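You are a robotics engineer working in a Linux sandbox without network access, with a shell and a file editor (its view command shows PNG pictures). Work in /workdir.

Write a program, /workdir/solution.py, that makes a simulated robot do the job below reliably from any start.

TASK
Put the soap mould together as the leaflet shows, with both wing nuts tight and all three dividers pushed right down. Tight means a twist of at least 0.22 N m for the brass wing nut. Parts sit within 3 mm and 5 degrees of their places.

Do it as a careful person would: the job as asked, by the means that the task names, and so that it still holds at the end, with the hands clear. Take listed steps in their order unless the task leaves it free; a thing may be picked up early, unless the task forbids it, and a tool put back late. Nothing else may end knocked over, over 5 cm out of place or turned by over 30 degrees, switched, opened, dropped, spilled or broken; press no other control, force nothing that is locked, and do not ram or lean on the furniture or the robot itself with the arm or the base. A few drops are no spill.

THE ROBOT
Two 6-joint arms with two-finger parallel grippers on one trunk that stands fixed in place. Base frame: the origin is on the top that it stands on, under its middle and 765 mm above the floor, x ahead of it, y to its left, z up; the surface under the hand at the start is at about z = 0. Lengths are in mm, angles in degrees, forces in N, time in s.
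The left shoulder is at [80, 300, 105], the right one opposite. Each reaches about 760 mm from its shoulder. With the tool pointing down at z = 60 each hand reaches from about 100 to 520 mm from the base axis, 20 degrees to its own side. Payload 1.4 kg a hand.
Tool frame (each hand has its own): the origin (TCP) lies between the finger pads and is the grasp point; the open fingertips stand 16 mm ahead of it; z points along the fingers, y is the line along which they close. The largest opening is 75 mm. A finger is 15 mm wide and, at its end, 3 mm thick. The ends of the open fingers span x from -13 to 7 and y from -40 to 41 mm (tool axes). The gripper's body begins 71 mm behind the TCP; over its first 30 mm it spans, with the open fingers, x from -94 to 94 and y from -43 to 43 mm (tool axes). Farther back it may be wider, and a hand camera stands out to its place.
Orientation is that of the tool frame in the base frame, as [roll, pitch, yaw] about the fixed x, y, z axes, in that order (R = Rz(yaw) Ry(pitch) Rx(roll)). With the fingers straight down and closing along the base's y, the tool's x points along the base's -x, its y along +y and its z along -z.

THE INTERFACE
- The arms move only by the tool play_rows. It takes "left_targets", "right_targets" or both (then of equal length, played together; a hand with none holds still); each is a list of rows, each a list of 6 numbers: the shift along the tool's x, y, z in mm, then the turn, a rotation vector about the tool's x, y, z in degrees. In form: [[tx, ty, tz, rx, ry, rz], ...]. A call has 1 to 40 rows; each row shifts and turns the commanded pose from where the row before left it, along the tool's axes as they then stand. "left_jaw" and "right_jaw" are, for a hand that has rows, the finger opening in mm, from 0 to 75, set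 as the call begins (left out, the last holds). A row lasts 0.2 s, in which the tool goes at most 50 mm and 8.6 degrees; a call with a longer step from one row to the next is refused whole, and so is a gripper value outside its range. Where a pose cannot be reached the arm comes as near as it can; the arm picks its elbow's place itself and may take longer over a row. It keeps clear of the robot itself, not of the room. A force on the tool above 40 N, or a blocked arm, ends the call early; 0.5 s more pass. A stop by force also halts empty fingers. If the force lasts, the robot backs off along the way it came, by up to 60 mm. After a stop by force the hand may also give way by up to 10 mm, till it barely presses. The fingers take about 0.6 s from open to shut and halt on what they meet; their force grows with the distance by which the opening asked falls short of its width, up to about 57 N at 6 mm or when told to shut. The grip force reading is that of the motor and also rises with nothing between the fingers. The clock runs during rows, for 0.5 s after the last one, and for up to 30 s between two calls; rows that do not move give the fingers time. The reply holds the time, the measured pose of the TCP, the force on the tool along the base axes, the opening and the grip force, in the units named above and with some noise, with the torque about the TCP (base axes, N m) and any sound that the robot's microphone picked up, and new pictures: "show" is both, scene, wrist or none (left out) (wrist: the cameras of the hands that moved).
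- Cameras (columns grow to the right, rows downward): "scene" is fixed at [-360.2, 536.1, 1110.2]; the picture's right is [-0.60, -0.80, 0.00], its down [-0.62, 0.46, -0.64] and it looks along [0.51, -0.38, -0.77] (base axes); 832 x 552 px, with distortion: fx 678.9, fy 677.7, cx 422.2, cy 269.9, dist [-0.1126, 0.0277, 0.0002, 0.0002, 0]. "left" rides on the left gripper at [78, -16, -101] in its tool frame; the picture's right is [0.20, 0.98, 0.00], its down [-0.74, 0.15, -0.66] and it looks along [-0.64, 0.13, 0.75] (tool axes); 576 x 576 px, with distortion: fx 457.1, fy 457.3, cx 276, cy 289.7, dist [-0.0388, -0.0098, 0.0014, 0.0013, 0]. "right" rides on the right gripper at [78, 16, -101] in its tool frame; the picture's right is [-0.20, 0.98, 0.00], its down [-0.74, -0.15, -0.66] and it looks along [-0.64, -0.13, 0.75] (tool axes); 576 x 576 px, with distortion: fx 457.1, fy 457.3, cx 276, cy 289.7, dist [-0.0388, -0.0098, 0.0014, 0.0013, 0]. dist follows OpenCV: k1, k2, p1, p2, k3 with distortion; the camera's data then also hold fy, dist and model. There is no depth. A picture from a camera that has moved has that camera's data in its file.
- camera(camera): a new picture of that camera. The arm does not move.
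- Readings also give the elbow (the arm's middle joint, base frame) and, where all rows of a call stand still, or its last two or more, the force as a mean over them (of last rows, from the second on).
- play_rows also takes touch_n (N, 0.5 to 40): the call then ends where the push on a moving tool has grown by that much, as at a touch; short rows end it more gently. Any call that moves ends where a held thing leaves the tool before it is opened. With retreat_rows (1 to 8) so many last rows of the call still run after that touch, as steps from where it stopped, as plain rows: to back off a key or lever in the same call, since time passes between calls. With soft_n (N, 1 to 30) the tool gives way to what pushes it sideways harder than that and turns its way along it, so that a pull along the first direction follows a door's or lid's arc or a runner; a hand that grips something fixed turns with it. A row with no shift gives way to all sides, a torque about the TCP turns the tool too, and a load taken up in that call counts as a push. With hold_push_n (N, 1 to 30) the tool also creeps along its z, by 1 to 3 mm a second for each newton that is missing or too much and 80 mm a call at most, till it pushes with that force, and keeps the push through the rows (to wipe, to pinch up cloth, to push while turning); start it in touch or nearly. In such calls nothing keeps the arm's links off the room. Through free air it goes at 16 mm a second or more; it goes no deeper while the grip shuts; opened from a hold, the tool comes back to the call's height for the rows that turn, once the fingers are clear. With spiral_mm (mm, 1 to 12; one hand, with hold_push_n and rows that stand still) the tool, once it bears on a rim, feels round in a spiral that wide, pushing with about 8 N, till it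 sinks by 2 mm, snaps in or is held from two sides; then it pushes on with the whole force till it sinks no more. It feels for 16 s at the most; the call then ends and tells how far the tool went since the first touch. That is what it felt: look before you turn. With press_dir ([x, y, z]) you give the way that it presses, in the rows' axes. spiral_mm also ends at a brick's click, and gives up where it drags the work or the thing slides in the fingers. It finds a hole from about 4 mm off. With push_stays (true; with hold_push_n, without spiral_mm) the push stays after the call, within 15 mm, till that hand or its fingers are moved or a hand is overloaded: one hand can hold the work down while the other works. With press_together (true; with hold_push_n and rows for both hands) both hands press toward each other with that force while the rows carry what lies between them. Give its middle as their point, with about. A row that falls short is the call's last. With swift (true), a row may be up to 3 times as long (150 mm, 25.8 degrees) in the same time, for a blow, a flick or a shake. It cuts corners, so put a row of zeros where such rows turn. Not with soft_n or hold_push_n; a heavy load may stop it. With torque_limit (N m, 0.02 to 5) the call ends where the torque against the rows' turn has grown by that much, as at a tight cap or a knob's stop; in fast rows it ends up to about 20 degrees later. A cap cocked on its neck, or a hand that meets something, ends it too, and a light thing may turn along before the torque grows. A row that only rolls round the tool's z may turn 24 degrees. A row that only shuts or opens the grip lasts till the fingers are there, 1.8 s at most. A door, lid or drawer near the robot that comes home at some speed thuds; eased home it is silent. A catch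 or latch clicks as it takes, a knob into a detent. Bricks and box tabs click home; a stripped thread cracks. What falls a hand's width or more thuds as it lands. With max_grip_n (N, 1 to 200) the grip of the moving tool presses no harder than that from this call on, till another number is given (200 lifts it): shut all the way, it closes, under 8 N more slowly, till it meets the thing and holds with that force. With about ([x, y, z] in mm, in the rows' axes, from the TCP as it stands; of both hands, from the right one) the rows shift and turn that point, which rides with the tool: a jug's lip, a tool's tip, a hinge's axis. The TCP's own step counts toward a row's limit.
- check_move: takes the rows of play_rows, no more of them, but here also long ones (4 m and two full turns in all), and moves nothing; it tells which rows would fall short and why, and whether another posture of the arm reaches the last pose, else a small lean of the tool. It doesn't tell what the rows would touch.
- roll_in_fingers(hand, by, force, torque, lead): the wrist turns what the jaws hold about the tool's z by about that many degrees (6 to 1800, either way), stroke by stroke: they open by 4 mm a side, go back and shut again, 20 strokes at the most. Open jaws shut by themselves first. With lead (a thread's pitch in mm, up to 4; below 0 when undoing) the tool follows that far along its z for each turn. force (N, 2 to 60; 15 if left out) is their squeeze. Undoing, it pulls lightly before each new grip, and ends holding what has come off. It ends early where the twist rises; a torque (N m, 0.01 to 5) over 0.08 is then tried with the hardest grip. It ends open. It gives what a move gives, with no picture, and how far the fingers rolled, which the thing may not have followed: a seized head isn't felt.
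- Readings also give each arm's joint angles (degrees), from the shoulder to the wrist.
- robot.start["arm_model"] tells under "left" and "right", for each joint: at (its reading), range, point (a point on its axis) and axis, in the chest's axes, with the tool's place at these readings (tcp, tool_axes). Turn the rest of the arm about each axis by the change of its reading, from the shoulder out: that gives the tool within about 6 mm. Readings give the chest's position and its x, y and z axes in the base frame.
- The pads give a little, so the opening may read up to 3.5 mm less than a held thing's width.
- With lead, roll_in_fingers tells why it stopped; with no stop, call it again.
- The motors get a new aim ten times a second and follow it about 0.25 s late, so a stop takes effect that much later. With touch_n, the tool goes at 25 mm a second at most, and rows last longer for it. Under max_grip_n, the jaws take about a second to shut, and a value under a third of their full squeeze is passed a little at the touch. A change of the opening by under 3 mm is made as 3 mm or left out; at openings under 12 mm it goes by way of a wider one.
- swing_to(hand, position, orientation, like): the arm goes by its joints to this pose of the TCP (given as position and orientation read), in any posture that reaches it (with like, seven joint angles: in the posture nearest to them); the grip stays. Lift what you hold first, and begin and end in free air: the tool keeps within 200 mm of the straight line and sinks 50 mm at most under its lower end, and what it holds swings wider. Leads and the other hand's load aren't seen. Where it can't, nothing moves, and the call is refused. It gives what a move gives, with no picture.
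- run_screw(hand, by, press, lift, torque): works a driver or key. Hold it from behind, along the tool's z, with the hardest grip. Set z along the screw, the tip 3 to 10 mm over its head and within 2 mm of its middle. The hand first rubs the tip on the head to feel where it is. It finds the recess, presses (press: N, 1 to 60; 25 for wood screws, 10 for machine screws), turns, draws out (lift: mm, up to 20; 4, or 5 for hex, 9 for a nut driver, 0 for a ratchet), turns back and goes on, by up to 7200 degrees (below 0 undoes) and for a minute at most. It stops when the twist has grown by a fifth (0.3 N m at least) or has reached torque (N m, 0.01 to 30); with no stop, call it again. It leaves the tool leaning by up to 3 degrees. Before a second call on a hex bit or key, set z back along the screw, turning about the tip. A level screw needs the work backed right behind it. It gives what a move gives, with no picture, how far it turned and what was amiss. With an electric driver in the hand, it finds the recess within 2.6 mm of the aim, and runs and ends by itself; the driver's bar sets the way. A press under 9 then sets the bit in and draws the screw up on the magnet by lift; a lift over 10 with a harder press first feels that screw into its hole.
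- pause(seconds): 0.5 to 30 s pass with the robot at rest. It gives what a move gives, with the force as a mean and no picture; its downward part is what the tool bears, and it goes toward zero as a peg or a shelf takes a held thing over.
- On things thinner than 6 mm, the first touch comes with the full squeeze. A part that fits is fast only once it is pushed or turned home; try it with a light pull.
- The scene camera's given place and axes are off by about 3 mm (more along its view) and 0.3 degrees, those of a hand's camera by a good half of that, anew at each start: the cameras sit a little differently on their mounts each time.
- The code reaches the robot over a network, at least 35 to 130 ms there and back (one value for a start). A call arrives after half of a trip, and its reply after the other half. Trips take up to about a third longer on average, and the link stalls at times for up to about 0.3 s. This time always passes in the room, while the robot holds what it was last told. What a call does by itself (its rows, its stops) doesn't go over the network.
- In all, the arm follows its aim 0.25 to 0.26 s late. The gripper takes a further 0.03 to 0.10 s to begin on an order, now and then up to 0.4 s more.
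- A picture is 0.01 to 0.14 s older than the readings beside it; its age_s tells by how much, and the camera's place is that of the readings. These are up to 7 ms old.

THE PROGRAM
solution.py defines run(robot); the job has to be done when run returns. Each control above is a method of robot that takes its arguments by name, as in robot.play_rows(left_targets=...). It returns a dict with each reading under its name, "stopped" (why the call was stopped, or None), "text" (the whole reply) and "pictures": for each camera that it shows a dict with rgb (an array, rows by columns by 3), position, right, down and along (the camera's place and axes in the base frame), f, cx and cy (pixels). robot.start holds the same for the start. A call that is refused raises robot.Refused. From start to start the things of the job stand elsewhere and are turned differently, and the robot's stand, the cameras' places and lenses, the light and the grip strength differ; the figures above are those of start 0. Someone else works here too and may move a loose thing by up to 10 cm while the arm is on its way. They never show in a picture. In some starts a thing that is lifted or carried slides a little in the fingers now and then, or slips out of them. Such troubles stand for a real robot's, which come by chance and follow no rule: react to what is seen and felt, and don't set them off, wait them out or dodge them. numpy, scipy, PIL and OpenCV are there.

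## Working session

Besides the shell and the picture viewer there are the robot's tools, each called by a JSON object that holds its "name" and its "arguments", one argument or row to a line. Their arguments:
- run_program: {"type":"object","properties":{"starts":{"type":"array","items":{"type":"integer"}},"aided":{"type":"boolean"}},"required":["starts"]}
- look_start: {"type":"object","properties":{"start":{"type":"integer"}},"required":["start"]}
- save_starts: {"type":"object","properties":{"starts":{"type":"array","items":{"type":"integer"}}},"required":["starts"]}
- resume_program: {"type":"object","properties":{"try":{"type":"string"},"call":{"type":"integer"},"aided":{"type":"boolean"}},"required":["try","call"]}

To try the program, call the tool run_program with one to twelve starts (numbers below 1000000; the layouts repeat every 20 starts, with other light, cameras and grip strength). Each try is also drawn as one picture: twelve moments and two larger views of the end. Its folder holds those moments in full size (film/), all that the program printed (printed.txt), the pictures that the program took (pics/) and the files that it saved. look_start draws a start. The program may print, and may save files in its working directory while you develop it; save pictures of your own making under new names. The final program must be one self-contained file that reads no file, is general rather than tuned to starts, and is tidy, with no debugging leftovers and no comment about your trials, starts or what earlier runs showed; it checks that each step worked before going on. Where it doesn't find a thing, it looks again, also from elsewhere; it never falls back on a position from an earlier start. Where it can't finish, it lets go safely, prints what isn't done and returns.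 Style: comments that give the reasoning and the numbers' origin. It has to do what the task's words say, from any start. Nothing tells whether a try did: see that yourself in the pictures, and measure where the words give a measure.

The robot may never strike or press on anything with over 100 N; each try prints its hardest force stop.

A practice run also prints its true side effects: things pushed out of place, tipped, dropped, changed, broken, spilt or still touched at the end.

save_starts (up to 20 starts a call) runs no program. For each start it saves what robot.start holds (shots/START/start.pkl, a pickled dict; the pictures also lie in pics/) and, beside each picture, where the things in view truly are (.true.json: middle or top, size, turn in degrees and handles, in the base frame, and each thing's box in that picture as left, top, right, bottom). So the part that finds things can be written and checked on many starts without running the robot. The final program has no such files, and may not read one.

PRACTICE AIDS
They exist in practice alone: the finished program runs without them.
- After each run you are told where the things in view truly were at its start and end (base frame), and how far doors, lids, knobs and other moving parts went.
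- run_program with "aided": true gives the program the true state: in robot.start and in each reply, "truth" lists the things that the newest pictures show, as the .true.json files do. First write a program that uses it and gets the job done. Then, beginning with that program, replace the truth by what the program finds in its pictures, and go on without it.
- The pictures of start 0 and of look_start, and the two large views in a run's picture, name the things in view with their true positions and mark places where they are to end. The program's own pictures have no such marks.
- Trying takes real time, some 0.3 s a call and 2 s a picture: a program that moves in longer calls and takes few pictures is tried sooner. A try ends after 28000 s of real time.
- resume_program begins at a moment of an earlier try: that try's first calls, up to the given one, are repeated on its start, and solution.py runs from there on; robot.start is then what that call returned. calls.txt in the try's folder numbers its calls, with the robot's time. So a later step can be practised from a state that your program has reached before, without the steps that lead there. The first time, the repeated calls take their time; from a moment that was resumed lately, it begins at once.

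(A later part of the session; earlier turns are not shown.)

View /workdir/v/a.png

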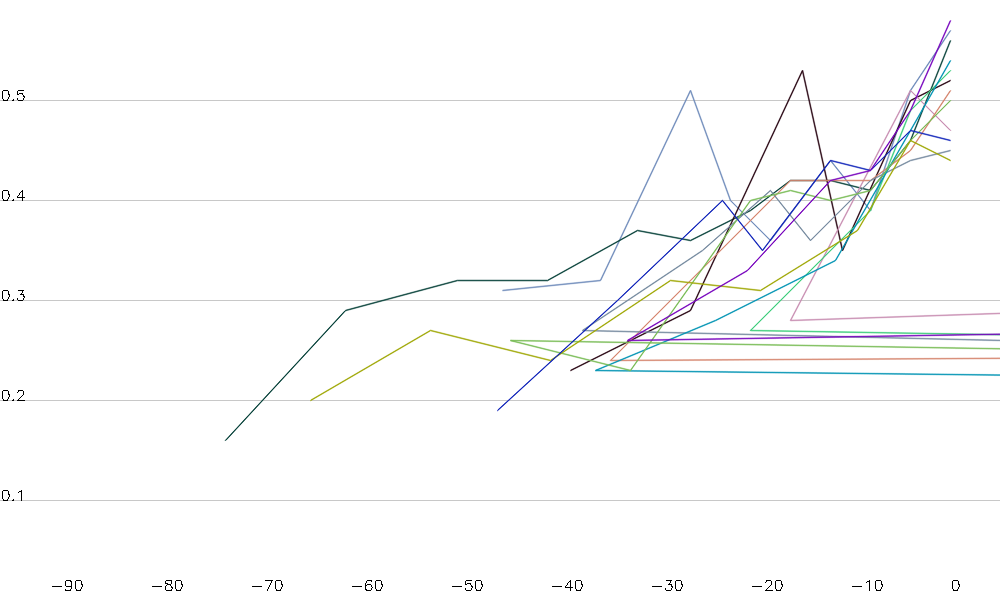

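```bash
cd /workdir && awk '$1>=138' runs/047_start82/log.txt | cut -c1-210 | head -70; echo ...; wc -l runs/047_start82/log.txt; tail -12 runs/047_start82/log.txt | cut -c1-200
```

```text
138 132s TROUBLE the DROP end 10 16
139 132s TROUBLE the end slipped from the fingers
139 132s CHECKPOINT end_stuck real 310s
144 137s     see right 1.2/0.23 ba:75/0.50 ri:38/0.77 si:36/0.14 si:39/0.10 en:36/0.81 nu:41/0.80
144 137s   find? end 1 [339.9 3.3 48.4] 90.98 1 [26.4 25.9 25.6 22.8 5.7]
151 154s     see left 0.6/0.31 ba:50/0.59 ri:95/0.72 si:12/0.06 si:40/0.14 en:85/0.77 sh:28/0.80 sh:28/0.81
151 154s   find? end 2 [339.4 3.0 49.1] 92.10 2 [63.1 63.1 63.0 63.0 62.8]
151 154s     see left 0.2/0.02 ba:46/0.67 ri:95/0.72 si:12/0.06 si:40/0.21 en:85/0.78 *en:79/0.79 sh:28/0.80 sh:28/0.81
151 154s found end [339.1 2.6 48.9] 92.18
155 165s     see left 1.3/0.20 ba:73/0.65 ri:48/0.69 *si:64/0.07 si:47/0.23 en:63/0.73 en:35/0.60 sh:22/0.76
159 168s     see left 1.4/0.81 ba:55/0.53 le:30/0.75 ri:13/0.57 *si:57/0.14 si:16/0.13 en:22/0.69 lo:22/0.69
163 172s     see left 1.2/0.56 ba:67/0.77 le:50/0.78 si:35/0.08 en:45/0.78 lo:11/0.62
163 172s   find? side 1 [136.9 52.0 19.3] 75.35 1 [7.4 4.9 3.0 2.3 1.0]
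170 190s     see left 1.3/0.42 ba:79/0.61 ri:57/0.61 si:35/0.26 en:62/0.68 en:35/0.60 sh:8/0.95 sh:22/0.73 nu:21/0.60
170 190s   find? side 2 [110.1 58.5 17.1] 89.77 2 [41.3 17.3 16.2 15.7 15.6]
170 190s     see left 0.3/0.01 ba:71/0.71 ri:57/0.61 *si:46/0.85 si:35/0.26 en:62/0.68 en:34/0.62 sh:8/0.95 sh:22/0.73 nu:21/0.60
170 190s found side [110.3 57.9 16.6] 89.82
176 207s     see left 0.2/0.17 ba:62/0.75 le:29/0.72 ri:16/0.84 *si:60/0.11 en:55/0.74 lo:10/0.58
180 210s     see left 0.9/0.43 ba:34/0.81 ri:34/0.67 *si:55/0.10 en:38/0.71 en:68/0.75 sh:9/0.84
184 214s     see left 1.6/0.36 ba:103/0.58 ri:46/0.68 si:34/0.76 en:38/0.74 en:80/0.75
184 214s   find? side 1 [390.3 54.0 26.5] 90.92 1 [25.7 21.4 21.2 18.1 17.6]
188 230s     see left 1.5/0.41 ba:54/0.62 ri:33/0.76 en:9/0.71 en:74/0.76
188 230s   find? side 2 [390.3 54.2 26.5] 90.19 2 [49.5 48.7 48.7 47.9 47.9]
188 230s     see left 0.1/0.01 ba:35/0.80 ri:33/0.76 *si:52/0.84 en:9/0.70 en:74/0.77
188 230s found side [390.1 54.3 26.5] 90.05
188 230s CHECKPOINT end real 530s
188 230s clear away end 3.77
194 248s     see left 0.2/0.60 ba:58/0.69 si:16/0.88 *en:70/0.79
196 250s     see left 0.3/0.05 ba:41/0.71 si:11/0.81 *en:70/0.76
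198 253s gripped [0.7 0.0 -0.6 0.0 -0.1 -0.0] 55.30 tilt 8.44 sink 0.57 2.35
200 254s     see left 0.4/0.06 ba:63/0.67 si:15/0.81 *en:53/0.68
205 262s lower 5.42 [-1.0 -0.1 1.7]
206 263s lower 1.72 [-0.8 0.0 1.9]
207 264s lower -1.14 [1.0 -1.4 3.9]
210 268s   set down [0.3 1.7 -1.2 0.2 -0.1 0.2] 92.50
210 268s CHECKPOINT side real 601s
218 277s     see right 0.8/0.21 ba:40/0.63 ri:49/0.63 si:30/0.81 en:22/0.78 nu:37/0.75
218 277s   find? end 1 [151.0 -95.5 29.2] 90.93 1 [21.6 6.2 6.1 5.3 5.1]
222 288s     see right 1.3/0.14 ba:87/0.63 le:23/0.74 ri:52/0.56 si:36/0.82 si:29/0.80 en:32/0.75 lo:17/0.75 nu:39/0.68
222 288s   find? end 2 [150.8 -95.6 29.5] 90.22 2 [59.6 59.5 38.7 12.9 6.2]
222 288s     see right 0.1/0.01 ba:76/0.72 le:24/0.74 ri:52/0.56 si:36/0.82 si:29/0.80 en:32/0.75 *en:94/0.76 lo:17/0.75 nu:39/0.68
222 288s found end [150.9 -95.5 29.4] 90.07
222 288s clear away end 3.17
231 311s     see left 1.8/0.19 ba:69/0.72 ri:21/0.81 si:14/0.91 si:22/0.77 *en:73/0.77
233 312s     see left 0.7/0.09 ba:38/0.74 ri:15/0.77 *en:75/0.72
235 316s gripped [0.8 -0.8 0.1 -0.1 -0.2 -0.0] 55.30 tilt 7.94 sink 0.30 0.58
237 317s     see left 0.2/0.12 ba:32/0.64 ri:10/0.68 si:10/0.95 si:16/0.80 *en:65/0.72 nu:17/0.72
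242 321s lower 5.14 [0.2 1.0 1.5]
243 322s lower 1.78 [-0.3 0.6 1.9]
244 323s lower -0.28 [-1.4 5.1 1.0]
245 324s lower -0.88 [0.2 0.2 8.4]
248 328s   set down [-0.0 0.1 1.1 -0.2 -0.2 0.0] 90.33
248 328s CHECKPOINT side real 726s
256 338s     see right 0.4/0.11 ba:42/0.61 ri:47/0.61 si:31/0.82 en:21/0.79 nu:35/0.76
256 338s   find? end 1 [157.5 -90.6 29.7] 90.95 1 [30.9 30.0 21.2 16.6 11.6]
260 349s     see right 0.8/0.15 ba:88/0.64 le:27/0.65 ri:54/0.62 si:35/0.83 si:29/0.77 en:39/0.73 lo:17/0.74 nu:44/0.73
260 349s   find? end 2 [157.3 -90.7 29.9] 90.27 2 [55.6 55.6 55.5 55.4 15.0]
260 349s     see right 0.1/0.01 ba:77/0.73 le:27/0.66 ri:54/0.62 si:35/0.83 si:28/0.77 en:39/0.73 *en:93/0.74 lo:17/0.74 nu:44/0.73
260 349s found end [157.2 -90.6 30.0] 90.11
260 349s clear away end 3.18
269 371s     see left 1.4/0.08 ba:69/0.72 ri:19/0.81 si:13/0.90 si:25/0.80 *en:73/0.75
271 373s     see left 0.6/0.10 ba:46/0.77 ri:13/0.74 *en:75/0.73
273 376s gripped [0.1 -0.1 0.4 0.3 0.0 0.1] 55.30 tilt 8.32 sink 0.36 1.15
275 378s     see left 0.4/0.12 ba:32/0.65 ri:11/0.71 si:10/0.95 si:21/0.76 *en:65/0.73 nu:28/0.76
280 382s lower 4.25 [0.8 -2.1 0.6]
281 383s lower 1.94 [-0.7 0.1 0.4]
282 384s lower -0.49 [-0.5 -1.3 3.5]
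283 385s lower -1.42 [0.3 -1.5 7.9]
286 388s   set down [-0.4 0.7 0.4 -0.2 -0.2 -0.0] 90.09
286 388s CHECKPOINT side real 859s
...
494 runs/047_start82/log.txt
1052 1630s found end [156.6 -91.7 30.4] 90.11
1052 1630s clear away end 3.18
1061 1653s     see left 0.4/0.08 ba:71/0.70 ri:17/0.79 si:15/0.91 si:27/0.79 *en:72/0.76 nu:10/0.77
1063 1654s     see left 0.2/0.04 ba:49/0.76 ri:12/0.76 si:8/0.88 *en:75/0.74
1065 1658s gripped [0.5 0.4 -0.7 -0.1 0.3 0.1] 55.30 tilt 8.50 sink -0.11 3.21
1067 1659s     see left 0.3/0.10 ba:32/0.63 ri:11/0.73 si:10/0.94 si:19/0.78 *en:65/0.73 nu:33/0.74
1072 1663s lower 4.42 [-0.3 0.9 0.9]
1073 1664s lower 0.83 [0.4 0.8 0.2]
1074 1665s lower -0.21 [0.9 -5.9 8.9]
1077 1669s   set down [0.3 -0.1 -0.4 -0.3 -0.1 0.1] 90.54
1077 1669s CHECKPOINT side real 3444s
1081 1675s END real 3453s
```

```bash
cd /workdir && awk '$1>=160 && $1<=410' runs/047_start123/log.txt | cut -c1-200 | head -120
```

```text
162 190s MOVED soap mould end [257.0, -91.0, 178.0] -89.00 -> [260.0, -77.0, 93.0] -78.00 11
163 191s TROUBLE the DROP end 9 15
164 192s TROUBLE the end slipped from the fingers
164 192s CHECKPOINT end_stuck real 422s
169 196s     see right 1.4/0.50 ba:74/0.60 ri:40/0.75 si:37/0.44 si:39/0.67 en:24/0.80
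169 196s   find? end 1 [256.9 -59.3 29.3] 62.66 -1 [2.0 1.3 -0.5 -1.0 -2.5]
173 209s     see right 1.4/0.36 ba:79/0.67 le:10/0.71 ri:67/0.67 si:32/0.44 si:43/0.59 en:56/0.82 nu:12/0.22
173 209s   find? end 2 [259.5 -60.2 30.8] 119.08 -2 [-6.1 -7.9 -11.1 -11.5 -12.5]
173 209s   find? end 2 [268.2 -83.8 100.8] 27.39 -2 [1.2 0.3 0.0 -4.3 -4.5]
177 243s   find? end 1 [291.5 -108.5 49.0] 4.67 1 [7.1 6.1 5.4 2.4 1.4]
181 253s     see right 0.3/0.26 ba:77/0.66 le:12/0.84 ri:95/0.58 si:41/0.58 si:42/0.60 en:67/0.77
181 253s   find? end 1 [279.3 -55.4 56.0] 55.10 -1 [-0.3 -0.6 -1.2 -1.9 -2.5]
185 263s     see right 1.4/0.23 ba:71/0.56 le:45/0.41 ri:72/0.54 si:47/0.51 si:47/0.48 en:87/0.73 lo:34/0.65 nu:33/0.37
185 263s   find? end 2 [298.3 11.0 54.6] 128.50 -2 [-5.6 -6.4 -7.8 -8.2 -8.4]
185 263s   find? end 2 [247.4 -78.3 104.6] 140.55 -2 [-0.2 -3.5 -4.7 -5.0 -5.3]
189 296s     see right 0.9/0.24 ba:67/0.61 ri:54/0.69 si:32/0.37 si:41/0.61 en:50/0.79 nu:41/0.52 nu:34/0.40
189 296s   find? end 1 [266.3 -32.5 55.8] 53.96 -1 [0.5 -1.5 -2.5 -2.8 -5.8]
196 314s     see left 1.7/0.55 ba:51/0.74 le:39/0.83 si:22/0.70 si:55/0.70
196 314s   find? end 1 [293.2 -72.9 45.6] 0.75 -1 [2.0 0.4 0.3 -3.3 -5.4]
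203 330s     see right 0.3/0.12 ba:27/0.63 ri:56/0.63 si:20/0.49 nu:37/0.39 nu:40/0.42
203 330s   find? end 1 [179.5 -52.1 22.4] 91.74 1 [0.2 -7.1 -7.6 -8.8 -8.9]
210 346s     see right 0.7/0.28 ba:63/0.58 le:37/0.46 si:59/0.62 si:8/0.13 en:9/0.91 lo:11/0.84 nu:19/0.49
210 346s   find? end 2 [153.0 61.9 22.6] 85.36 -1 [2.9 0.4 -0.2 -1.1 -3.6]
210 346s   find? end 2 [154.6 40.4 28.6] 85.52 -1 [6.4 5.8 5.2 4.4 4.2]
217 385s     see left 0.5/0.09 ba:39/0.78 le:21/0.78 si:12/0.85
217 385s   find? end 1 [45.9 -60.2 28.2] 11.95 1 [3.8 -2.1 -6.8 -7.3 -8.3]
225 405s     see right 0.0/0.01 
225 405s   find? end 2 [156.5 -93.2 34.2] 127.33 0 [-3.6 -3.7 -7.8 -8.7 -8.9]
225 405s   find? end 2 [153.9 -93.7 34.5] 52.21 0 [2.6 1.1 -4.1 -6.6 -7.4]
232 439s     see right 0.4/0.20 ba:81/0.58 ri:39/0.77 si:38/0.43 si:31/0.66 en:24/0.81
232 439s   find? end 1 [255.8 -70.6 46.6] 3.39 -1 [2.4 0.0 -1.8 -4.3 -4.6]
236 452s     see right 1.2/0.29 ba:78/0.67 le:10/0.70 ri:67/0.66 si:32/0.44 si:43/0.59 en:56/0.84 nu:10/0.25
236 452s   find? end 2 [301.3 -34.7 56.9] 47.47 -2 [-8.1 -9.2 -9.3 -12.9 -14.4]
236 452s   find? end 2 [265.5 -62.5 75.3] 58.05 0 [12.2 5.2 -1.3 -2.0 -5.0]
240 487s     see right 2.4/0.40 ba:52/0.42 ri:87/0.57 si:28/0.43 si:23/0.47 en:74/0.77 nu:24/0.49
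240 487s   find? end 3 [287.1 -54.8 77.8] 102.13 -1 [2.3 -16.3 -16.9 -18.8 -23.1]
240 487s   find? end 3 [286.9 -54.8 77.7] 101.88 -1 [-1.1 -10.7 -13.5 -17.9 -18.1]
244 522s     see right 2.1/0.30 ba:37/0.56 ri:52/0.63 si:36/0.53 en:60/0.78
244 522s   find? end 1 [524.2 -192.7 36.5] 51.13 -1 [-3.0 -6.1 -6.9 -6.9 -7.1]
251 535s     see left 0.8/0.07 ba:31/0.71 le:48/0.84 si:22/0.82 si:44/0.79 lo:12/0.81
251 535s   find? end 1 [408.2 121.1 32.1] 3.28 -1 [-4.4 -4.6 -6.3 -6.3 -6.9]
255 549s     see right 0.6/0.32 ri:101/0.80 sh:30/0.67 sh:25/0.79 nu:33/0.47 nu:9/0.25
255 549s   find? end 1 [227.0 -421.8 32.5] 51.28 -1 [-0.4 -3.3 -3.7 -4.5 -4.7]
259 558s     see left 0.9/0.13 ba:52/0.72 le:151/0.81 si:27/0.79 si:31/0.77 lo:47/0.81
259 558s   find? end 1 [400.4 148.9 26.4] 84.87 -1 [-1.0 -1.5 -2.3 -3.2 -3.8]
263 569s     see right 0.5/0.40 ri:105/0.72 en:8/0.93 sh:33/0.79 sh:28/0.75 nu:43/0.47
263 569s   find? end 1 [132.6 -251.5 30.3] 178.88 1 [4.4 2.3 2.0 1.2 0.2]
267 581s     see right 2.2/0.62 ba:55/0.63 ri:65/0.62 si:36/0.47 si:36/0.51 en:50/0.66 nu:40/0.35 nu:38/0.36
267 581s   find? end 2 [142.4 -415.7 27.8] 89.20 1 [4.0 2.0 -1.7 -3.8 -10.5]
272 599s     see right 2.4/0.55 
272 599s   find? end 3 [161.8 -410.2 31.5] 92.23 -2 [-2.5 -3.1 -3.3 -3.5 -3.7]
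272 599s   find? end 3 [252.9 -392.2 63.9] 106.03 1 [13.2 10.5 9.3 8.8 6.5]
277 639s     see right 1.2/1.06 ri:50/0.57 sh:32/0.77
277 639s   find? end 4 [254.7 -515.5 27.7] 97.66 0 [1.0 -2.4 -4.8 -5.9 -6.4]
277 639s   find? end 4 [255.8 -516.5 27.0] 97.72 0 [2.5 0.5 -2.2 -3.2 -5.4]
281 675s     see right 1.4/0.56 ri:156/0.61 en:72/0.70 sh:10/0.83 sh:28/0.76
281 675s   find? end 1 [513.3 -256.1 21.4] 85.59 -1 [1.1 -0.2 -1.8 -2.6 -7.2]
285 686s     see right 0.3/0.36 ba:78/0.58 ri:41/0.76 si:33/0.41 si:31/0.66 en:27/0.80
285 686s   find? end 1 [256.1 -70.0 46.3] 3.44 -1 [1.7 -3.2 -3.4 -3.4 -3.7]
289 698s     see right 1.6/0.12 ba:78/0.65 le:10/0.71 ri:68/0.63 si:31/0.47 si:42/0.62 en:55/0.83 nu:10/0.25
289 698s   find? end 2 [299.9 -31.2 57.5] 51.15 -2 [-5.5 -8.0 -12.6 -13.9 -14.8]
289 698s   find? end 2 [272.5 -65.4 85.9] 113.12 0 [11.7 6.7 4.9 -0.8 -1.7]
293 733s     see right 1.2/0.19 ba:52/0.41 ri:87/0.53 si:32/0.43 si:23/0.46 en:72/0.82 nu:24/0.46
293 733s   find? end 3 [285.9 -54.9 77.6] 102.15 -1 [4.7 -13.7 -14.4 -15.8 -16.0]
293 733s   find? end 3 [264.8 -81.2 101.6] 3.85 -3 [-4.2 -5.4 -11.9 -12.4 -12.6]
297 765s     see left 1.0/0.08 ba:21/0.83 le:74/0.74 si:9/0.79 lo:25/0.86
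297 765s   find? end 1 [113.5 151.6 22.5] 90.71 -1 [1.2 0.1 -0.8 -3.9 -5.3]
301 780s     see left 0.2/0.14 ba:33/0.61 le:47/0.79 si:26/0.76 lo:28/0.78
301 780s   find? end 1 [381.3 161.9 27.7] 94.84 1 [-1.2 -2.4 -6.2 -6.2 -6.5]
305 794s     see left 0.9/0.18 ba:16/0.70 le:91/0.76 si:27/0.83 lo:41/0.80
305 794s   find? end 2 [378.9 148.3 18.4] 87.38 -2 [-11.5 -14.2 -14.3 -17.4 -17.8]
305 794s   find? end 2 [358.6 47.5 53.5] 14.71 -2 [-4.2 -8.6 -8.9 -10.9 -14.0]
309 828s     see right 0.8/0.34 ri:57/0.78 sh:36/0.78 sh:10/0.78
309 828s   find? end 1 [393.8 -445.0 27.8] 1.23 1 [2.3 0.1 -0.3 -2.0 -6.6]
313 839s     see right 1.7/0.25 
313 839s   find? end 2 [435.2 -558.6 29.5] 177.89 1 [10.5 8.9 4.9 2.6 -7.2]
316 852s     see right 0.9/0.05 
316 852s   find? end 3 [548.8 -512.8 21.3] 90.60 0 [3.7 1.0 -1.3 -1.7 -2.1]
316 852s   find? end 3 [526.6 -539.1 24.8] 85.58 0 [2.8 1.3 0.9 0.0 -0.7]
320 884s     see right 0.0/0.00 
320 884s   find? end 1 [231.3 -484.3 29.5] 170.77 -1 [8.8 4.3 3.0 0.9 0.7]
324 896s     see right 0.3/0.26 ri:53/0.77 sh:24/0.79
324 896s   find? end 1 [505.0 -516.6 24.1] 86.71 1 [8.1 7.8 7.7 6.8 6.3]
327 908s     see right 0.2/0.17 
327 908s   find? end 2 [482.4 -521.5 11.1] 49.40 2 [22.3 21.0 17.1 17.0 15.0]
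327 908s     see right 0.7/0.13 *en:92/0.50
327 908s found end [483.0 -523.0 11.7] 48.88
327 908s carry end right 1.16 True [-0.0 -33.1 43.7 -122.0 122.0 10.7] [275.1 -75.5 19.7 0.0 0.1 0.3]
333 927s     see right 1.6/0.31 ba:45/0.57 le:24/0.63 ri:73/0.55 si:20/0.58 si:44/0.59 *en:73/0.70
335 928s     see right 0.1/0.06 ba:20/0.65 ri:75/0.50 si:32/0.70 *en:71/0.68
337 932s gripped [0.2 -0.6 -0.2 0.1 -0.1 -0.1] 28.50 tilt 10.08 sink -0.36 1.76
339 933s     see right 0.2/0.10 ba:25/0.55 le:16/0.73 ri:83/0.54 si:22/0.31 si:23/0.50 *en:62/0.67
339 933s held 0.09 True False [0.1 -33.3 43.5 -121.8 121.9 11.0] [275.1 -75.5 19.7 0.0 0.1 0.3]
344 938s MOVED soap mould end [260.0, -77.0, 93.0] -78.00 -> [258.0, -79.0, 88.0] -79.00 15
344 938s STOPPED stopped in row 13 (right hand): the force on the tool passed its limit at 56 N (the readings are from after the stop); the commanded pose is now the measured one
344 938s TROUBLE the right arm was stopped: stopped in row 13 (right hand): the force on the tool passed its limit at 56 N (the readings are from after the stop); the commanded pose is now the measure
344 938s CHECKPOINT end_stuck real 2129s
344 938s held 0.09 True False [0.1 -33.3 43.5 -121.8 121.9 11.0] [274.9 -75.4 19.8 -0.0 0.1 0.3]
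347 941s STOPPED stopped in row 4 (right hand): the force on the tool passed its limit at 58 N (the readings are from after the stop); the commanded pose is now the measured one
347 941s TROUBLE the right arm was stopped: stopped in row 4 (right hand): the force on the tool passed its limit at 58 N (the readings are from after the stop); the commanded pose is now the measured
347 941s CHECKPOINT end_stuck real 2138s
347 941s held 0.09 True False [0.1 -33.3 43.5 -121.8 121.9 11.0] [274.9 -75.4 19.8 -0.0 0.1 0.3]
350 944s STOPPED stopped in row 4 (right hand): the force on the tool passed its limit at 57 N (the readings are from after the stop); the commanded pose is now the measured one
350 944s TROUBLE the right arm was stopped: stopped in row 4 (right hand): the force on the tool passed its limit at 57 N (the readings are from after the stop); the commanded pose is now the measured
350 944s CHECKPOINT end_stuck real 2146s
350 944s held 0.09 True False [0.1 -33.3 43.5 -121.8 121.9 11.0] [274.9 -75.4 19.8 -0.0 0.1 0.3]
353 946s STOPPED stopped in row 4 (right hand): the force on the tool passed its limit at 53 N (the readings are from after the stop); the commanded pose is now the measured one
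353 946s TROUBLE the right arm was stopped: stopped in row 4 (right hand): the force on the tool passed its limit at 53 N (the readings are from after the stop); the commanded pose is now the measured
353 946s CHECKPOINT end_stuck real 2155s
353 946s held 0.09 True False [0.1 -33.3 43.5 -121.8 121.9 11.0] [274.9 -75.4 19.8 -0.0 0.1 0.3]
356 948s STOPPED stopped in row 4 (right hand): the force on the tool passed its limit at 56 N (the readings are from after the stop); the commanded pose is now the measured one
356 948s TROUBLE the right arm was stopped: stopped in row 4 (right hand): the force on the tool passed its limit at 56 N (the readings are from after the stop); the commanded pose is now the measured
356 948s CHECKPOINT end_stuck real 2161s
356 948s held 0.09 True False [0.1 -33.3 43.5 -121.8 121.9 11.0] [274.9 -75.4 19.8 -0.0 0.1 0.3]
360 951s MOVED soap mould side [317.0, 26.0, 46.0] -90.00 -> [343.0, 26.0, 26.0] -90.00 90
360 951s MOVED soap mould side [215.0, 26.0, 46.0] -90.00 -> [247.0, 26.0, 26.0] -82.00 90
360 951s MOVED soap mould end [257.0, -83.0, 86.0] -85.00 -> [317.0, -85.0, 59.0] -80.00 4
361 951s     see right 0.7/0.03 ba:85/0.63 le:26/0.64 si:37/0.23 si:50/0.04 *en:61/0.67 lo:35/0.77
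367 957s     see left 1.6/0.31 ba:33/0.58 ri:95/0.53 si:36/0.16 si:34/0.19 *en:87/0.77 en:8/0.27 sh:22/0.78 sh:13/0.63 nu:28/0.46 nu:31/0.38
367 957s hover [3.3 3.7 69.2 2.0 -0.9 -0.1] in hand [-27.4 -0.0 48.5 122.8 -123.3 -9.3]
```

View /workdir/runs/047_start82/film.png

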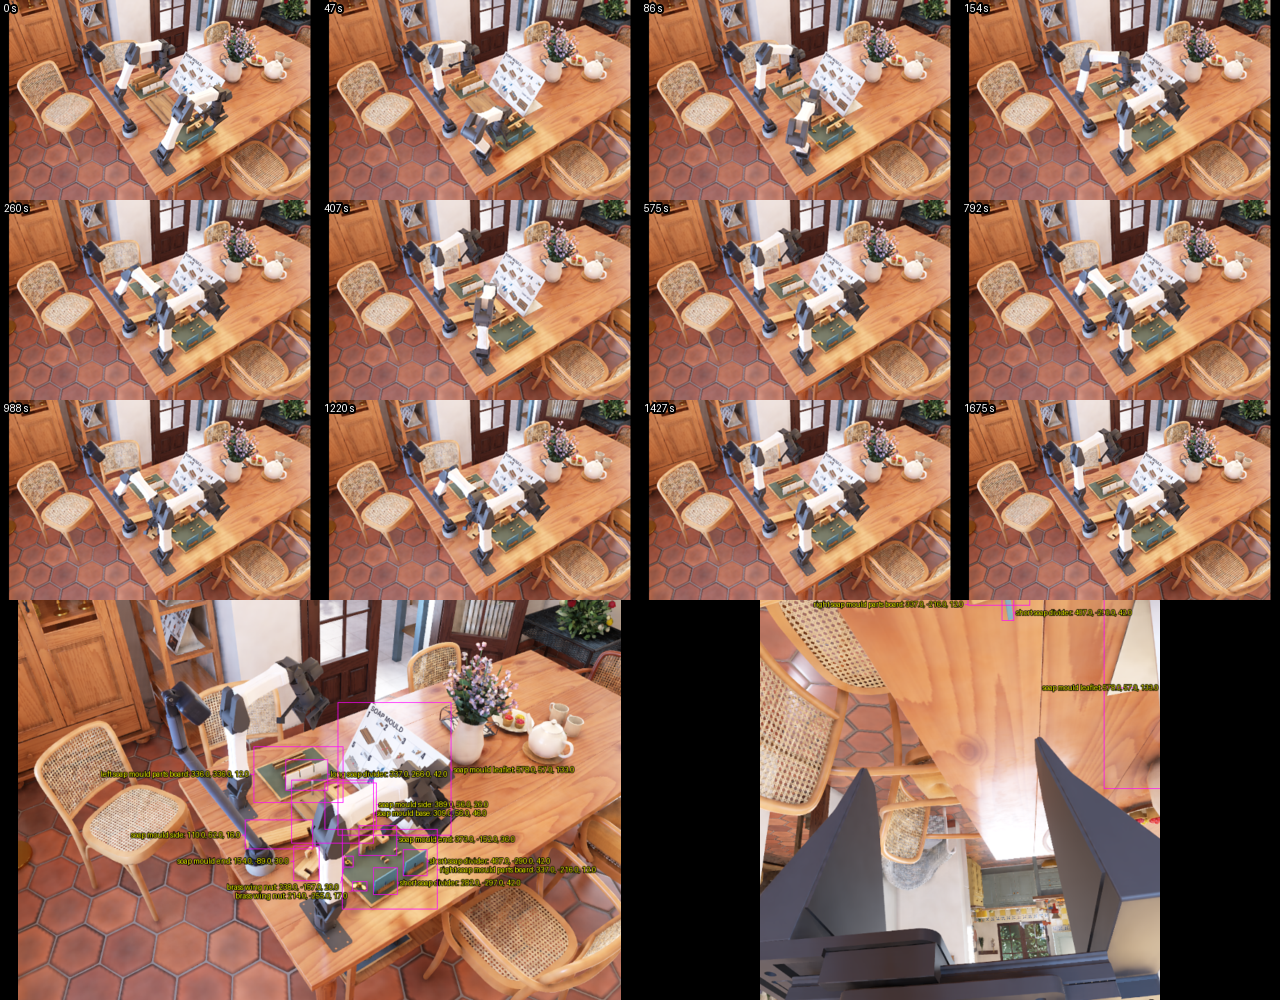

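```bash
cd /workdir && sed -n 1,430p src/80_job.py
```

```text
# ----------------------------------------------------------------------------
# The job
# ----------------------------------------------------------------------------

class Descent:
    """Lowers a held part onto a seat, a pose on the base.

    Friction leaves the soft joints a few millimetres off their aim, by much the same
    each time that they go the same way; so the aim is offset by what the readings show.
    """

    def __init__(self, arm, seat):
        self.arm, self.part, self.seat = arm, arm.load, seat
        self.offset = np.zeros(6)
        self.nudge = np.zeros(6)        # where it wants to be, from the target: the way in may lie a little off

    def target(self):
        return self.arm.world.base.pose() @ self.seat

    def tool(self, height, offset=(0,) * 6):
        return self.target() @ shift(z=height) @ to_pose(offset) @ inverse(self.part.relative())

    def error(self):
        return to_vector(inverse(self.target()) @ self.part.pose())

    def height(self):
        return self.error()[2]

    def move(self, height, step=3.0):
        self.arm.move(self.arm.steps(self.tool(height, self.offset + self.nudge), step))
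        dev("   move", height, self.error(), self.arm.limb.force, self.offset)  # dev

    def learn(self, gain):
        """Offsets the aim by a share of the present error; more than 4 mm or 1 degree isn't friction."""
        limit = np.array([4, 4, 0, 1, 1, 1])
        self.offset = np.clip(self.offset - gain * (self.error() - self.nudge), -limit, limit)

    def near(self, height):
        """Comes down to just over a height, in steps from which it learns."""
        for above, gain in ((7.0, 0.8), (3.5, 0.6), (0.5, 0.5)):
            if self.height() > height + above + 2.5:
                self.move(height + above, 5 if above > 5 else 2)
                self.learn(gain)

    def try_elsewhere(self, tipped):
        """After landing on a rim. If that tipped the part in the fingers, the way in lies toward the end that sank."""
        x, y = self.arm.random.normal(0, 0.5, 2)
        self.nudge[:2] = np.clip(self.nudge[0] + 0.7 * np.sign(tipped), -1.4, 1.4) + x / 3 if abs(tipped) > 0.8 else x, y
        self.offset /= 2


class Screwing:
    """Screws down a nut that sits on its stud: half a turn by the wing tips, let go, swing back, and so on."""

    TIGHT = 0.44        # N m as read: twice what is asked, for the joints' friction and the noise may each add 0.1
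    OPEN = 66.0         # the fingers pass the wings by 10 mm

    def __init__(self, arms, world, nut):
        self.world, self.nut = world, nut
        self.arm = min(arms, key=lambda arm: norm(foot(arm.side)[:3, 3] - nut.middle()))
        self.stud = shift(np.copysign(STUD_X, nut.relative()[0, 3]), 0, WALL_TOP)
        self.offset = np.zeros(3)       # what the arm needs on top of a position to come to it
        self.yaws = self.choose_arc()

    def state(self):
        """The nut's turn, and its height over the lug."""
        T = inverse(self.stud) @ self.nut.relative()
        return yaw_of(T), np.clip(T[2, 3], 0, NUT_BITES)

    def note(self, yaw, height):
        """Puts the nut's model at that turn and height on its stud."""
        self.nut.place(self.world.base, self.stud @ shift(z=height) @ turn(Z, yaw), sigmas(0.4, 0.5, 0.5, 2))

    def tool(self, yaw, height):
        return self.world.base.pose() @ self.stud @ shift(z=height) @ turn(Z, yaw) @ self.grasp

    def reached(self, yaw):
        """The turn (near that one) and the height at which the hand is."""
        T = inverse(self.tool(yaw, 0) @ inverse(self.grasp)) @ self.arm.pose() @ inverse(self.grasp)
        return yaw + yaw_of(T), T[2, 3]

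    def room(self, q):
        """For postures: the degrees left to the joints' ends, with 3 mm of room from the robot counted as one."""
        gaps = np.minimum(self.arm.own_gap(q, self.OPEN), self.arm.gap_to_other(q, Arm.PARKED, self.OPEN) - 12)
        return np.minimum(joint_margin(q), np.nan_to_num(gaps) / 3) - 20 * self.arm.shuns(q)

    def choose_arc(self):
        """Picks the hand's lean, and 195 degrees of turn, that leave the joints and the robot's body most room."""
        arm, yaws, best = self.arm, np.arange(0, 560, 5.0), (-np.inf,)
        for lean in (0, -7, 7, -14, 14, -21, 21):
            # With the wing tips 10 mm ahead of the TCP, the fingertips stay 6 mm or more over the lug.
            self.grasp = shift(z=WING_TIP[1]) @ turn(X, lean) @ turn(Z, 90) @ pinch(-2.5, 10)
            room = self.room(arm.limb.solve(self.tool(yaws, NUT_BITES)))
            room = sliding_window_view(room, 40).min(1)
            first = np.argmax(room)
            best = max(best, (min(room[first], 12) - abs(lean) / 7, self.grasp, yaws[first:first + 40]), key=lambda b: b[0])
        dev("arc", best[0], tilt_of(best[1] @ DOWN), best[2][0])  # dev
        self.grasp = best[1]
        return best[2]

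    def arc(self, start, end, height, rate):
        """Aims (as read) that turn the hand about the stud, by at most `rate` degrees a row."""
        yaws = np.linspace(start, end, int(abs(end - start) / rate) + 2)[1:]
        return list(self.arm.as_read(shift(*self.offset) @ self.tool(yaws, height)))

    def look(self):
        """Measures where the mould has got to, for each stroke may shift it, and how the wings stand."""
        arm, nut, base = self.arm, self.nut, self.world.base
        base.loosen(sigmas(1.5, 0, 0, 0.6))
        shown, share = arm.snap([nut])[nut]
        if base.suspect:
            raise Trouble("the base isn't where it was")
        if shown > World.ENOUGH and share < World.FITS + 0.1:
            yaw, height = self.state()
            poses = base.pose() @ self.stud @ shift(z=height) @ turn(Z, np.arange(0, 180, 12.0))
            found = Hunt(self.world, nut).choose(self.world.view(arm.name, arm.picture), poses, sigmas(0.7, 1.5, 1, 7))
            self.note(yaw_of(inverse(base.pose()) @ nut.pose()) if found else yaw, height)
            nut.suspect &= not (found or nut.fast)
            dev("  wings", found, yaw, self.state())  # dev
            if nut.suspect:
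                raise Trouble("the nut isn't on its stud")

    def come_down(self):
        """Lowers the open hand round the nut, at the turn where the arm reaches highest."""
        arm = self.arm
        arm.other.park()
        q = arm.limb.solve(self.tool(self.yaws, LIFT))
        best = np.argmax(self.room(q).clip(max=10) + self.yaws / 200)
        arm.travel(q[best], self.OPEN)
        self.look()
        arm.go(self.tool(self.yaws[best], self.state()[1]), step=6)
        return self.yaws[best]

    def swing(self, yaw, height):
        """Opens the hand and turns it round the nut; the still rows give the fingers time."""
        self.arm.move([self.arm.aim] * 4 + self.arc(self.here, yaw, height, 15), self.OPEN, swift=True)
        self.here = yaw

    def swing_back(self, look, behind=0.0, below=0.0):
        """Swings back as far as the arc allows: to the wing tips, or that many degrees behind and mm below them."""
        first = self.yaws[0] + 12
        for again in (False, True):
            yaw, height = np.add(self.state(), (behind, -below))
            if not again or abs((yaw - self.here + 90) % 180 - 90) > 6:
                self.swing(first + (yaw - first) % 180, height)
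                self.offset[2] += 0.6 * (height - self.reached(self.here)[1])
                if look and not again:
                    self.look()

    def stroke(self, look):
        """Takes the nut by its wing tips and turns it as far as the arc goes. Returns whether it resisted."""
        arm, end = self.arm, self.yaws[0]
        self.swing_back(look)
        arm.set_jaw(0)
        if abs(arm.limb.opening + 1 - 2 * WING_TIP[0]) > 2.5:
            raise Trouble("the fingers miss the nut's wings")
        # Aiming 2 mm low presses with about 4 N: the thread catches, and the mould stays down.
        # As the turn begins, friction alone lets the torque grow by up to 0.2 N m.
        height = self.state()[1]
        stopped = arm.play(self.arc(self.here, end, height - 2, 8.2) + self.arc(end, end, height - 2, 1) * 2, torque_limit=0.3)
        yaw = self.reached((self.here + end) / 2)[0]
        height -= PITCH * (self.here - yaw) / 360
        dev("  stroke", self.here - yaw, self.reached(yaw)[1], height, arm.limb.opening, arm.limb.force, arm.limb.torque[2])  # dev
        self.note(yaw, height)
        self.here = yaw if stopped else end
        if stopped:
            self.offset = (arm.pose() - self.tool(yaw, height - 1))[:3, 3]      # a stop resets the command
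        if height < NUT_BITES - PITCH:
            for part in [self.nut] + self.world.of("side") + self.world.of("end"):
                part.fast = True
        return bool(stopped)

    def tighten(self):
        """Turns the nut on in small steps, reading the twist at rest. Returns whether it got tight within the arc.

        The wing tips would slip from the pads at 0.3 N m. So now the fingers take the boss, with the wings between them.
        """
        arm, twists, behind = self.arm, [0.0], 80
        self.swing_back(True, behind, 3)
        arm.set_jaw(0)
        height = self.state()[1]
        # Readings scatter by some 0.04 N m, so two in a row have to agree. The twist grows by 0.1 N m in 15 degrees.
        while min(twists[-2:]) < self.TIGHT and self.here > self.yaws[0]:
            self.here = max(self.here - np.clip(75 * (self.TIGHT - twists[-1]), 4, 12), self.yaws[0])
            arm.move(self.arc(self.here, self.here, height - 5, 1) * 4)
            twists.append(arm.limb.torque[2])
            dev("  twist", self.here, twists[-1], arm.limb.opening, arm.limb.force, self.reached(self.here)[1])  # dev
        self.note(self.reached(self.here)[0] - behind, height)
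        return min(twists[-2:]) >= self.TIGHT

    def run(self):
        """Screws the nut down and tightens it; a last picture has to show it down on the lug."""
        entry = self.here = self.come_down()
        # 12 half turns bring it down, and the thread may take two more to catch. The arc may run out in tightening.
        tight = any(self.stroke(look=number % 2 == 1) and any(self.tighten() for _ in range(3)) for number in range(22))
        self.swing(entry, 2)
        self.arm.go(self.tool(entry, LIFT), step=8)
        self.look()
        dev("tight", tight / 50, self.state(), to_vector(self.world.base.pose()))  # dev
        if not tight or self.state()[1] > 4:
            raise Trouble("the nut doesn't screw down")
        self.nut.home = True


class Job:
    """Finds the things, and fills the mould's seats one after the other."""

    # Where the boards, the base and the leaflet are looked for first: x, y, and the usual turn.
    AREAS = {"right board": ((200, 440), (-380, -80), 0), "left board": ((200, 480), (180, 480), 0),
             "base": ((200, 380), (-100, 220), 90), "leaflet": ((470, 680), (-120, 240), 90)}
    PATIENCE = 3600.0       # seconds; the job takes about 1000

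    def __init__(self, robot):
        self.robot, self.world = robot, World(robot.start)
        self.left, self.right = self.arms = [Arm(robot, self.world, name) for name in ("left", "right")]
        self.left.other, self.right.other = self.right, self.left
        self.misses = collections.Counter()     # failed grips on each part since it was last moved
        self.pushes = collections.Counter()     # how often each part had to be pushed
        self.jams = collections.Counter()       # how often each part wouldn't go in
        self.presses = collections.Counter()    # how often the fingertips have pressed each divider

    def find(self, view, body):
        """Looks for a large thing all over its area of the overview."""
        xs, ys, yaw = self.AREAS[body.kind]
        x, y = grid(np.arange(*xs, 7.0), np.arange(*ys, 7.0))
        hunt = Hunt(self.world, body)
        poses = hunt.guess(view, turn(Z, yaw + np.arange(-20, 21, 4.0)), np.c_[x, y, 0 * x], 12, 5)
        body.suspect = not hunt.choose(view, poses, sigmas(6, 0.3, 0.05, 2.5))
        for b in hunt.group:
            b.known = True
        dev("find", body.kind, to_vector(body.pose()), body.suspect)  # dev

    def park(self):
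        """Parks both arms; one that is hemmed in by the other goes second."""
        for arm in self.arms + self.arms[:1]:
            with contextlib.suppress(NoWay):
                arm.park()

    def overview(self):
        return self.robot.camera(camera="scene")["pictures"]["scene"]

    def survey(self):
        """Finds the large things. Seeing them from several postures also tells where the arms truly are."""
        world, pictures = self.world, self.robot.start["pictures"]
        view = world.view("scene", pictures["scene"])
        large = (world.right_board, world.left_board, world.base, world.leaflet)
        for body in large:
            self.find(view, body)
        world.see(view)
        for arm in self.arms:
            world.see(world.view(arm.name, pictures[arm.name]))
        self.park()
        # With the arms out of the way, what they hid shows better.
        view = world.view("scene", self.overview())
        for body in large:
            if body.suspect:
                self.find(view, body)
        for arm in self.arms:
            arm.snap()
        world.see(view)
        for arm, board in ((self.left, world.left_board), (self.right, world.right_board)):
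            arm.look_at(world.base.middle(), [world.base], 300)
            arm.look_at(board.middle(), [board], 260)
        # The nuts lie loose; the search for them begins at the free end of their board.
        for nut in world.of("nut"):
            nut.place(None, world.right_board.pose() @ shift(-100, 30, BOARD_TOP), np.zeros(6))

    def visit(self, body, place, unlike=(), placed=True):
        """Looks closely at a place with the nearer free hand; if the body is `placed` there, so that it shows well.

        Returns that arm and the verdicts, or two None.
        """
        distance = np.clip(140 + body.shape.radius, 170, 280) if body.known or body.kind == "nut" else 270
        for arm in sorted(self.arms, key=lambda arm: -arm.side * place[1]):
            verdict = None if arm.load else arm.look_at(place, [body] * placed, distance, unlike)
            if verdict is not None:
                return arm, verdict
        return None, None

    def confirm(self, body, unlike=()):
        """Whether a close look, or else a second one from another side, bears out where a thing is thought to be."""
        for _ in range(2):
            arm, verdict = self.visit(body, body.middle(), unlike)
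            if arm is None:
                return not body.suspect
            if verdict[body][1] > self.world.FITS + 0.07:
                return True
            unlike = [*unlike, arm.line_of_sight(body.middle())]
        return False

    def examine(self, body, place, patience=1):
        """Whether a lost thing turns up near a place; it gives up after `patience` looks that show nothing."""
        hunt, first, unlike, votes = Hunt(self.world, body), place, [], 0
        while patience and len(unlike) < 5:
            arm, _ = self.visit(body, place, unlike, votes > 0)
            if arm is None:
                break
            votes = hunt.add(arm.name, arm.picture, place)
            if votes > 1:
                body.known = True
                self.world.see(self.world.view(arm.name, arm.picture), [body])
                dev("found", body.kind, body.middle(), tilt_of(body.pose()))  # dev
                return True
            patience -= votes < 1
            place = body.middle() if votes > 0 else first
            unlike.append(arm.line_of_sight(place))
        body.place(None, shift(*(first - body.shape.middle)), np.zeros(6))
        return False

    def haunts(self, body):
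        """Where to look for a lost thing, and how patiently: where it was, where the overview hints, then all over."""
        last = body.middle() * (1, 1, 0) + (0, 0, 20)
        yield last, 2
        self.park()
        Hunt(self.world, body).add("scene", self.overview(), last)
        yield body.middle(), 2
        x, y = grid((130, 280, 430), np.arange(-450, 451, 150.0))
        for places in np.array_split(sorted(np.c_[x, y, 0 * x + 20], key=lambda place: norm(place - last)), (4, 10)):
            yield from ((place, 1) for place in places)
            yield last, 3

    def search(self, body):
        """Finds a thing anew."""
        body.lose()
        for haunt in self.haunts(body):
            if self.examine(body, *haunt):
                break
            # In falling, it may have knocked a larger thing out of place, and be taken to lie behind that.
            self.review(self.world.bodies[:self.world.bodies.index(body)])
        else:
            # It may have shed what stood on it, so the next search is for it alone.
            for part in self.world.bodies:
                if part.parent is body and not part.fast:
                    part.lose()
            raise Trouble(f"the {body.kind} is lost")
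        if body.kind in GRASPS:
            self.note_seat(body)

    def note_seat(self, part):
        """If a part stands in one of its seats, it rides on the base from now on. Returns whether it does."""
        nut, short, divider = part.kind == "nut", part.kind == "short", part.kind in DIVIDERS
        base, pose = self.world.base, part.pose()
        # Down in the mould a short divider's slot doesn't show; but upside down it couldn't have got there.
        if short and pose[2, 2] < 0:
            pose = pose @ part.shape.turned_over(X)
        # A divider is judged by its upper edge: the rest lies in shade, where it may seem to lean as it can't.
        mark = shift(*(part.shape.middle * (1, 1, 1 + divider)))
        most_aside, most_height, most_lean, most_swivel = SEATED[part.kind]
        for number, seats in enumerate(seats_of(part.kind)):
            seat, off = min(zip(seats, inverse(base.pose() @ seats @ mark) @ pose @ mark), key=lambda pair: abs(yaw_of(pair[1])))
            error = np.r_[off[:3, 3], 0, -off[2, 0] / RAD, yaw_of(off)]
            # The walls keep a short divider level, better than the pictures can tell.
            height = error[2] if short else proud(part, error)
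            if norm(error[:2]) < most_aside and height < most_height and tilt_of(off) < most_lean and abs(error[5]) < most_swivel:
                # The pictures are good to about 1 mm; the oftener a divider was pressed, the likelier that is all it is.
                allowed = min(1.4 + 0.5 * self.presses[part], 3) if divider else 3
                unpressed = part.kind == "long" and not self.presses[part]
                part.seat, part.home = number, height < allowed and abs(error[5]) < SQUARE and not (nut or unpressed)
                # Of the errors, it keeps those that its seat has the play for.
                kept = (0, 0, 1, 0, 0, 1) if nut or short else (1, 0.5, not part.home, 0, not part.home, 0)
                part.place(base, seat @ to_pose(error * kept), sigmas(0.4, 0.7, 1, 2) if nut or short else sigmas(0.4, 0.4, 0.3, 0.1))
                self.world.of("long")[0].fast |= short
                return True
        return False

    def review(self, bodies):
        """Makes sure of each of these things that is missing or that a picture has cast doubt on.

        It goes round twice, for the looks at one thing may show that another has moved.
        """
        for body in bodies * 2:
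            if body is not self.world.leaflet and body not in (self.left.load, self.right.load):
                doubtful = body.suspect and not body.fast
                if not body.known or (doubtful and (body.kind == "nut" or not self.confirm(body))):
                    self.search(body)
                body.suspect = False

    def gainsays(self, arm, body):
        """Takes a picture. Returns whether the thing ought to show in it where it is thought to be, and doesn't."""
        shown, share = arm.snap([body])[body]
        body.suspect = shown > 2 and share < World.FITS
        return body.suspect

    def miss(self, part, hold, why):
        """Gives up a grip. If that happens twice running, the next one will be different."""
        part.suspect = True
        self.misses[part] += 1
        if self.misses[part] > 1:
            hold.arm.shun(hold.arm.limb.solve(part.pose() @ hold.grasp))
        raise Trouble(f"the {part.kind} {why}")

    def seize(self, part, hold, way, stages):
        """Brings the open hand in along a direction, looking from each of these distances, and shuts it on the part."""
        arm, terrain = hold.arm, hold.arm.terrain(without=part)
        for distance in (*stages, 0):
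            if self.gainsays(arm, part):
                self.miss(part, hold, "isn't where it was")
            # The part may prove to lie a little lower or more aslant than the plan took it to.
            points = apply(part.pose() @ hold.grasp, hand_points(arm.side, hold.opening))
            dip = (terrain.under(points) + 1 - points[:, 2]).max().clip(0)
            if dip > 5:
                self.miss(part, hold, "has shifted")
            grasp = shift(z=dip) @ part.pose() @ hold.grasp
            try:
                arm.go(shift(*(distance * way)) @ grasp, 1.5 if hold.press or not distance else None, step=8 if distance else 4)
            except Trouble as trouble:
                self.miss(part, hold, f"wasn't reached, for {trouble}")
            if distance and arm.limb.force[2] > 25:     # well over what friction shows
                self.miss(part, hold, "wasn't reached, for the hand landed on something")
        if hold.press:
            arm.move(arm.steps(shift(*(-hold.press * way)) @ grasp, 2))
        off = to_vector(inverse(part.pose() @ hold.grasp) @ arm.pose())
        arm.set_jaw(0)
        dev("gripped", off, arm.limb.opening, "tilt", tilt_of(arm.pose() @ DOWN), "sink", self.world.sinking(part), arm.limb.force[2])  # dev
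        # The pads give, so the opening reads a little under the width.
        if abs(arm.limb.opening + 1.2 - hold.width) > 2.4 + hold.slack:
            self.miss(part, hold, f"holds the fingers {arm.limb.opening} mm apart")
        self.misses[part] = self.presses[part] = 0
        # The pads centre the part, and square it up if it has flat faces.
        flat = part.kind != "nut"
        off *= (1, 0, 1, 0, 1, 0) if flat else (1, 0, 1, 1, 1, 1)
        if isinstance(part.parent, Body):
            part.parent.loosen(sigmas(0.7, 0, 0, 0.3))
        part.place(arm.limb.tool, inverse(hold.grasp @ to_pose(off)), np.zeros(6))
        part.loosen((1.2, 0.4, 1.2, 0.8 if hold.width < 50 else 2.5, 1.2, 0.8) if flat else (1.5, 0.4, 1.5, 4, 10, 4), shift())
        arm.load, arm.grip, part.seat, part.home = part, arm.limb.opening, None, False

    def gauge(self, arm, eye, slid):
        """Measures anew how a part sits in the hand, for it may have tipped, or slid by about that many mm.
```

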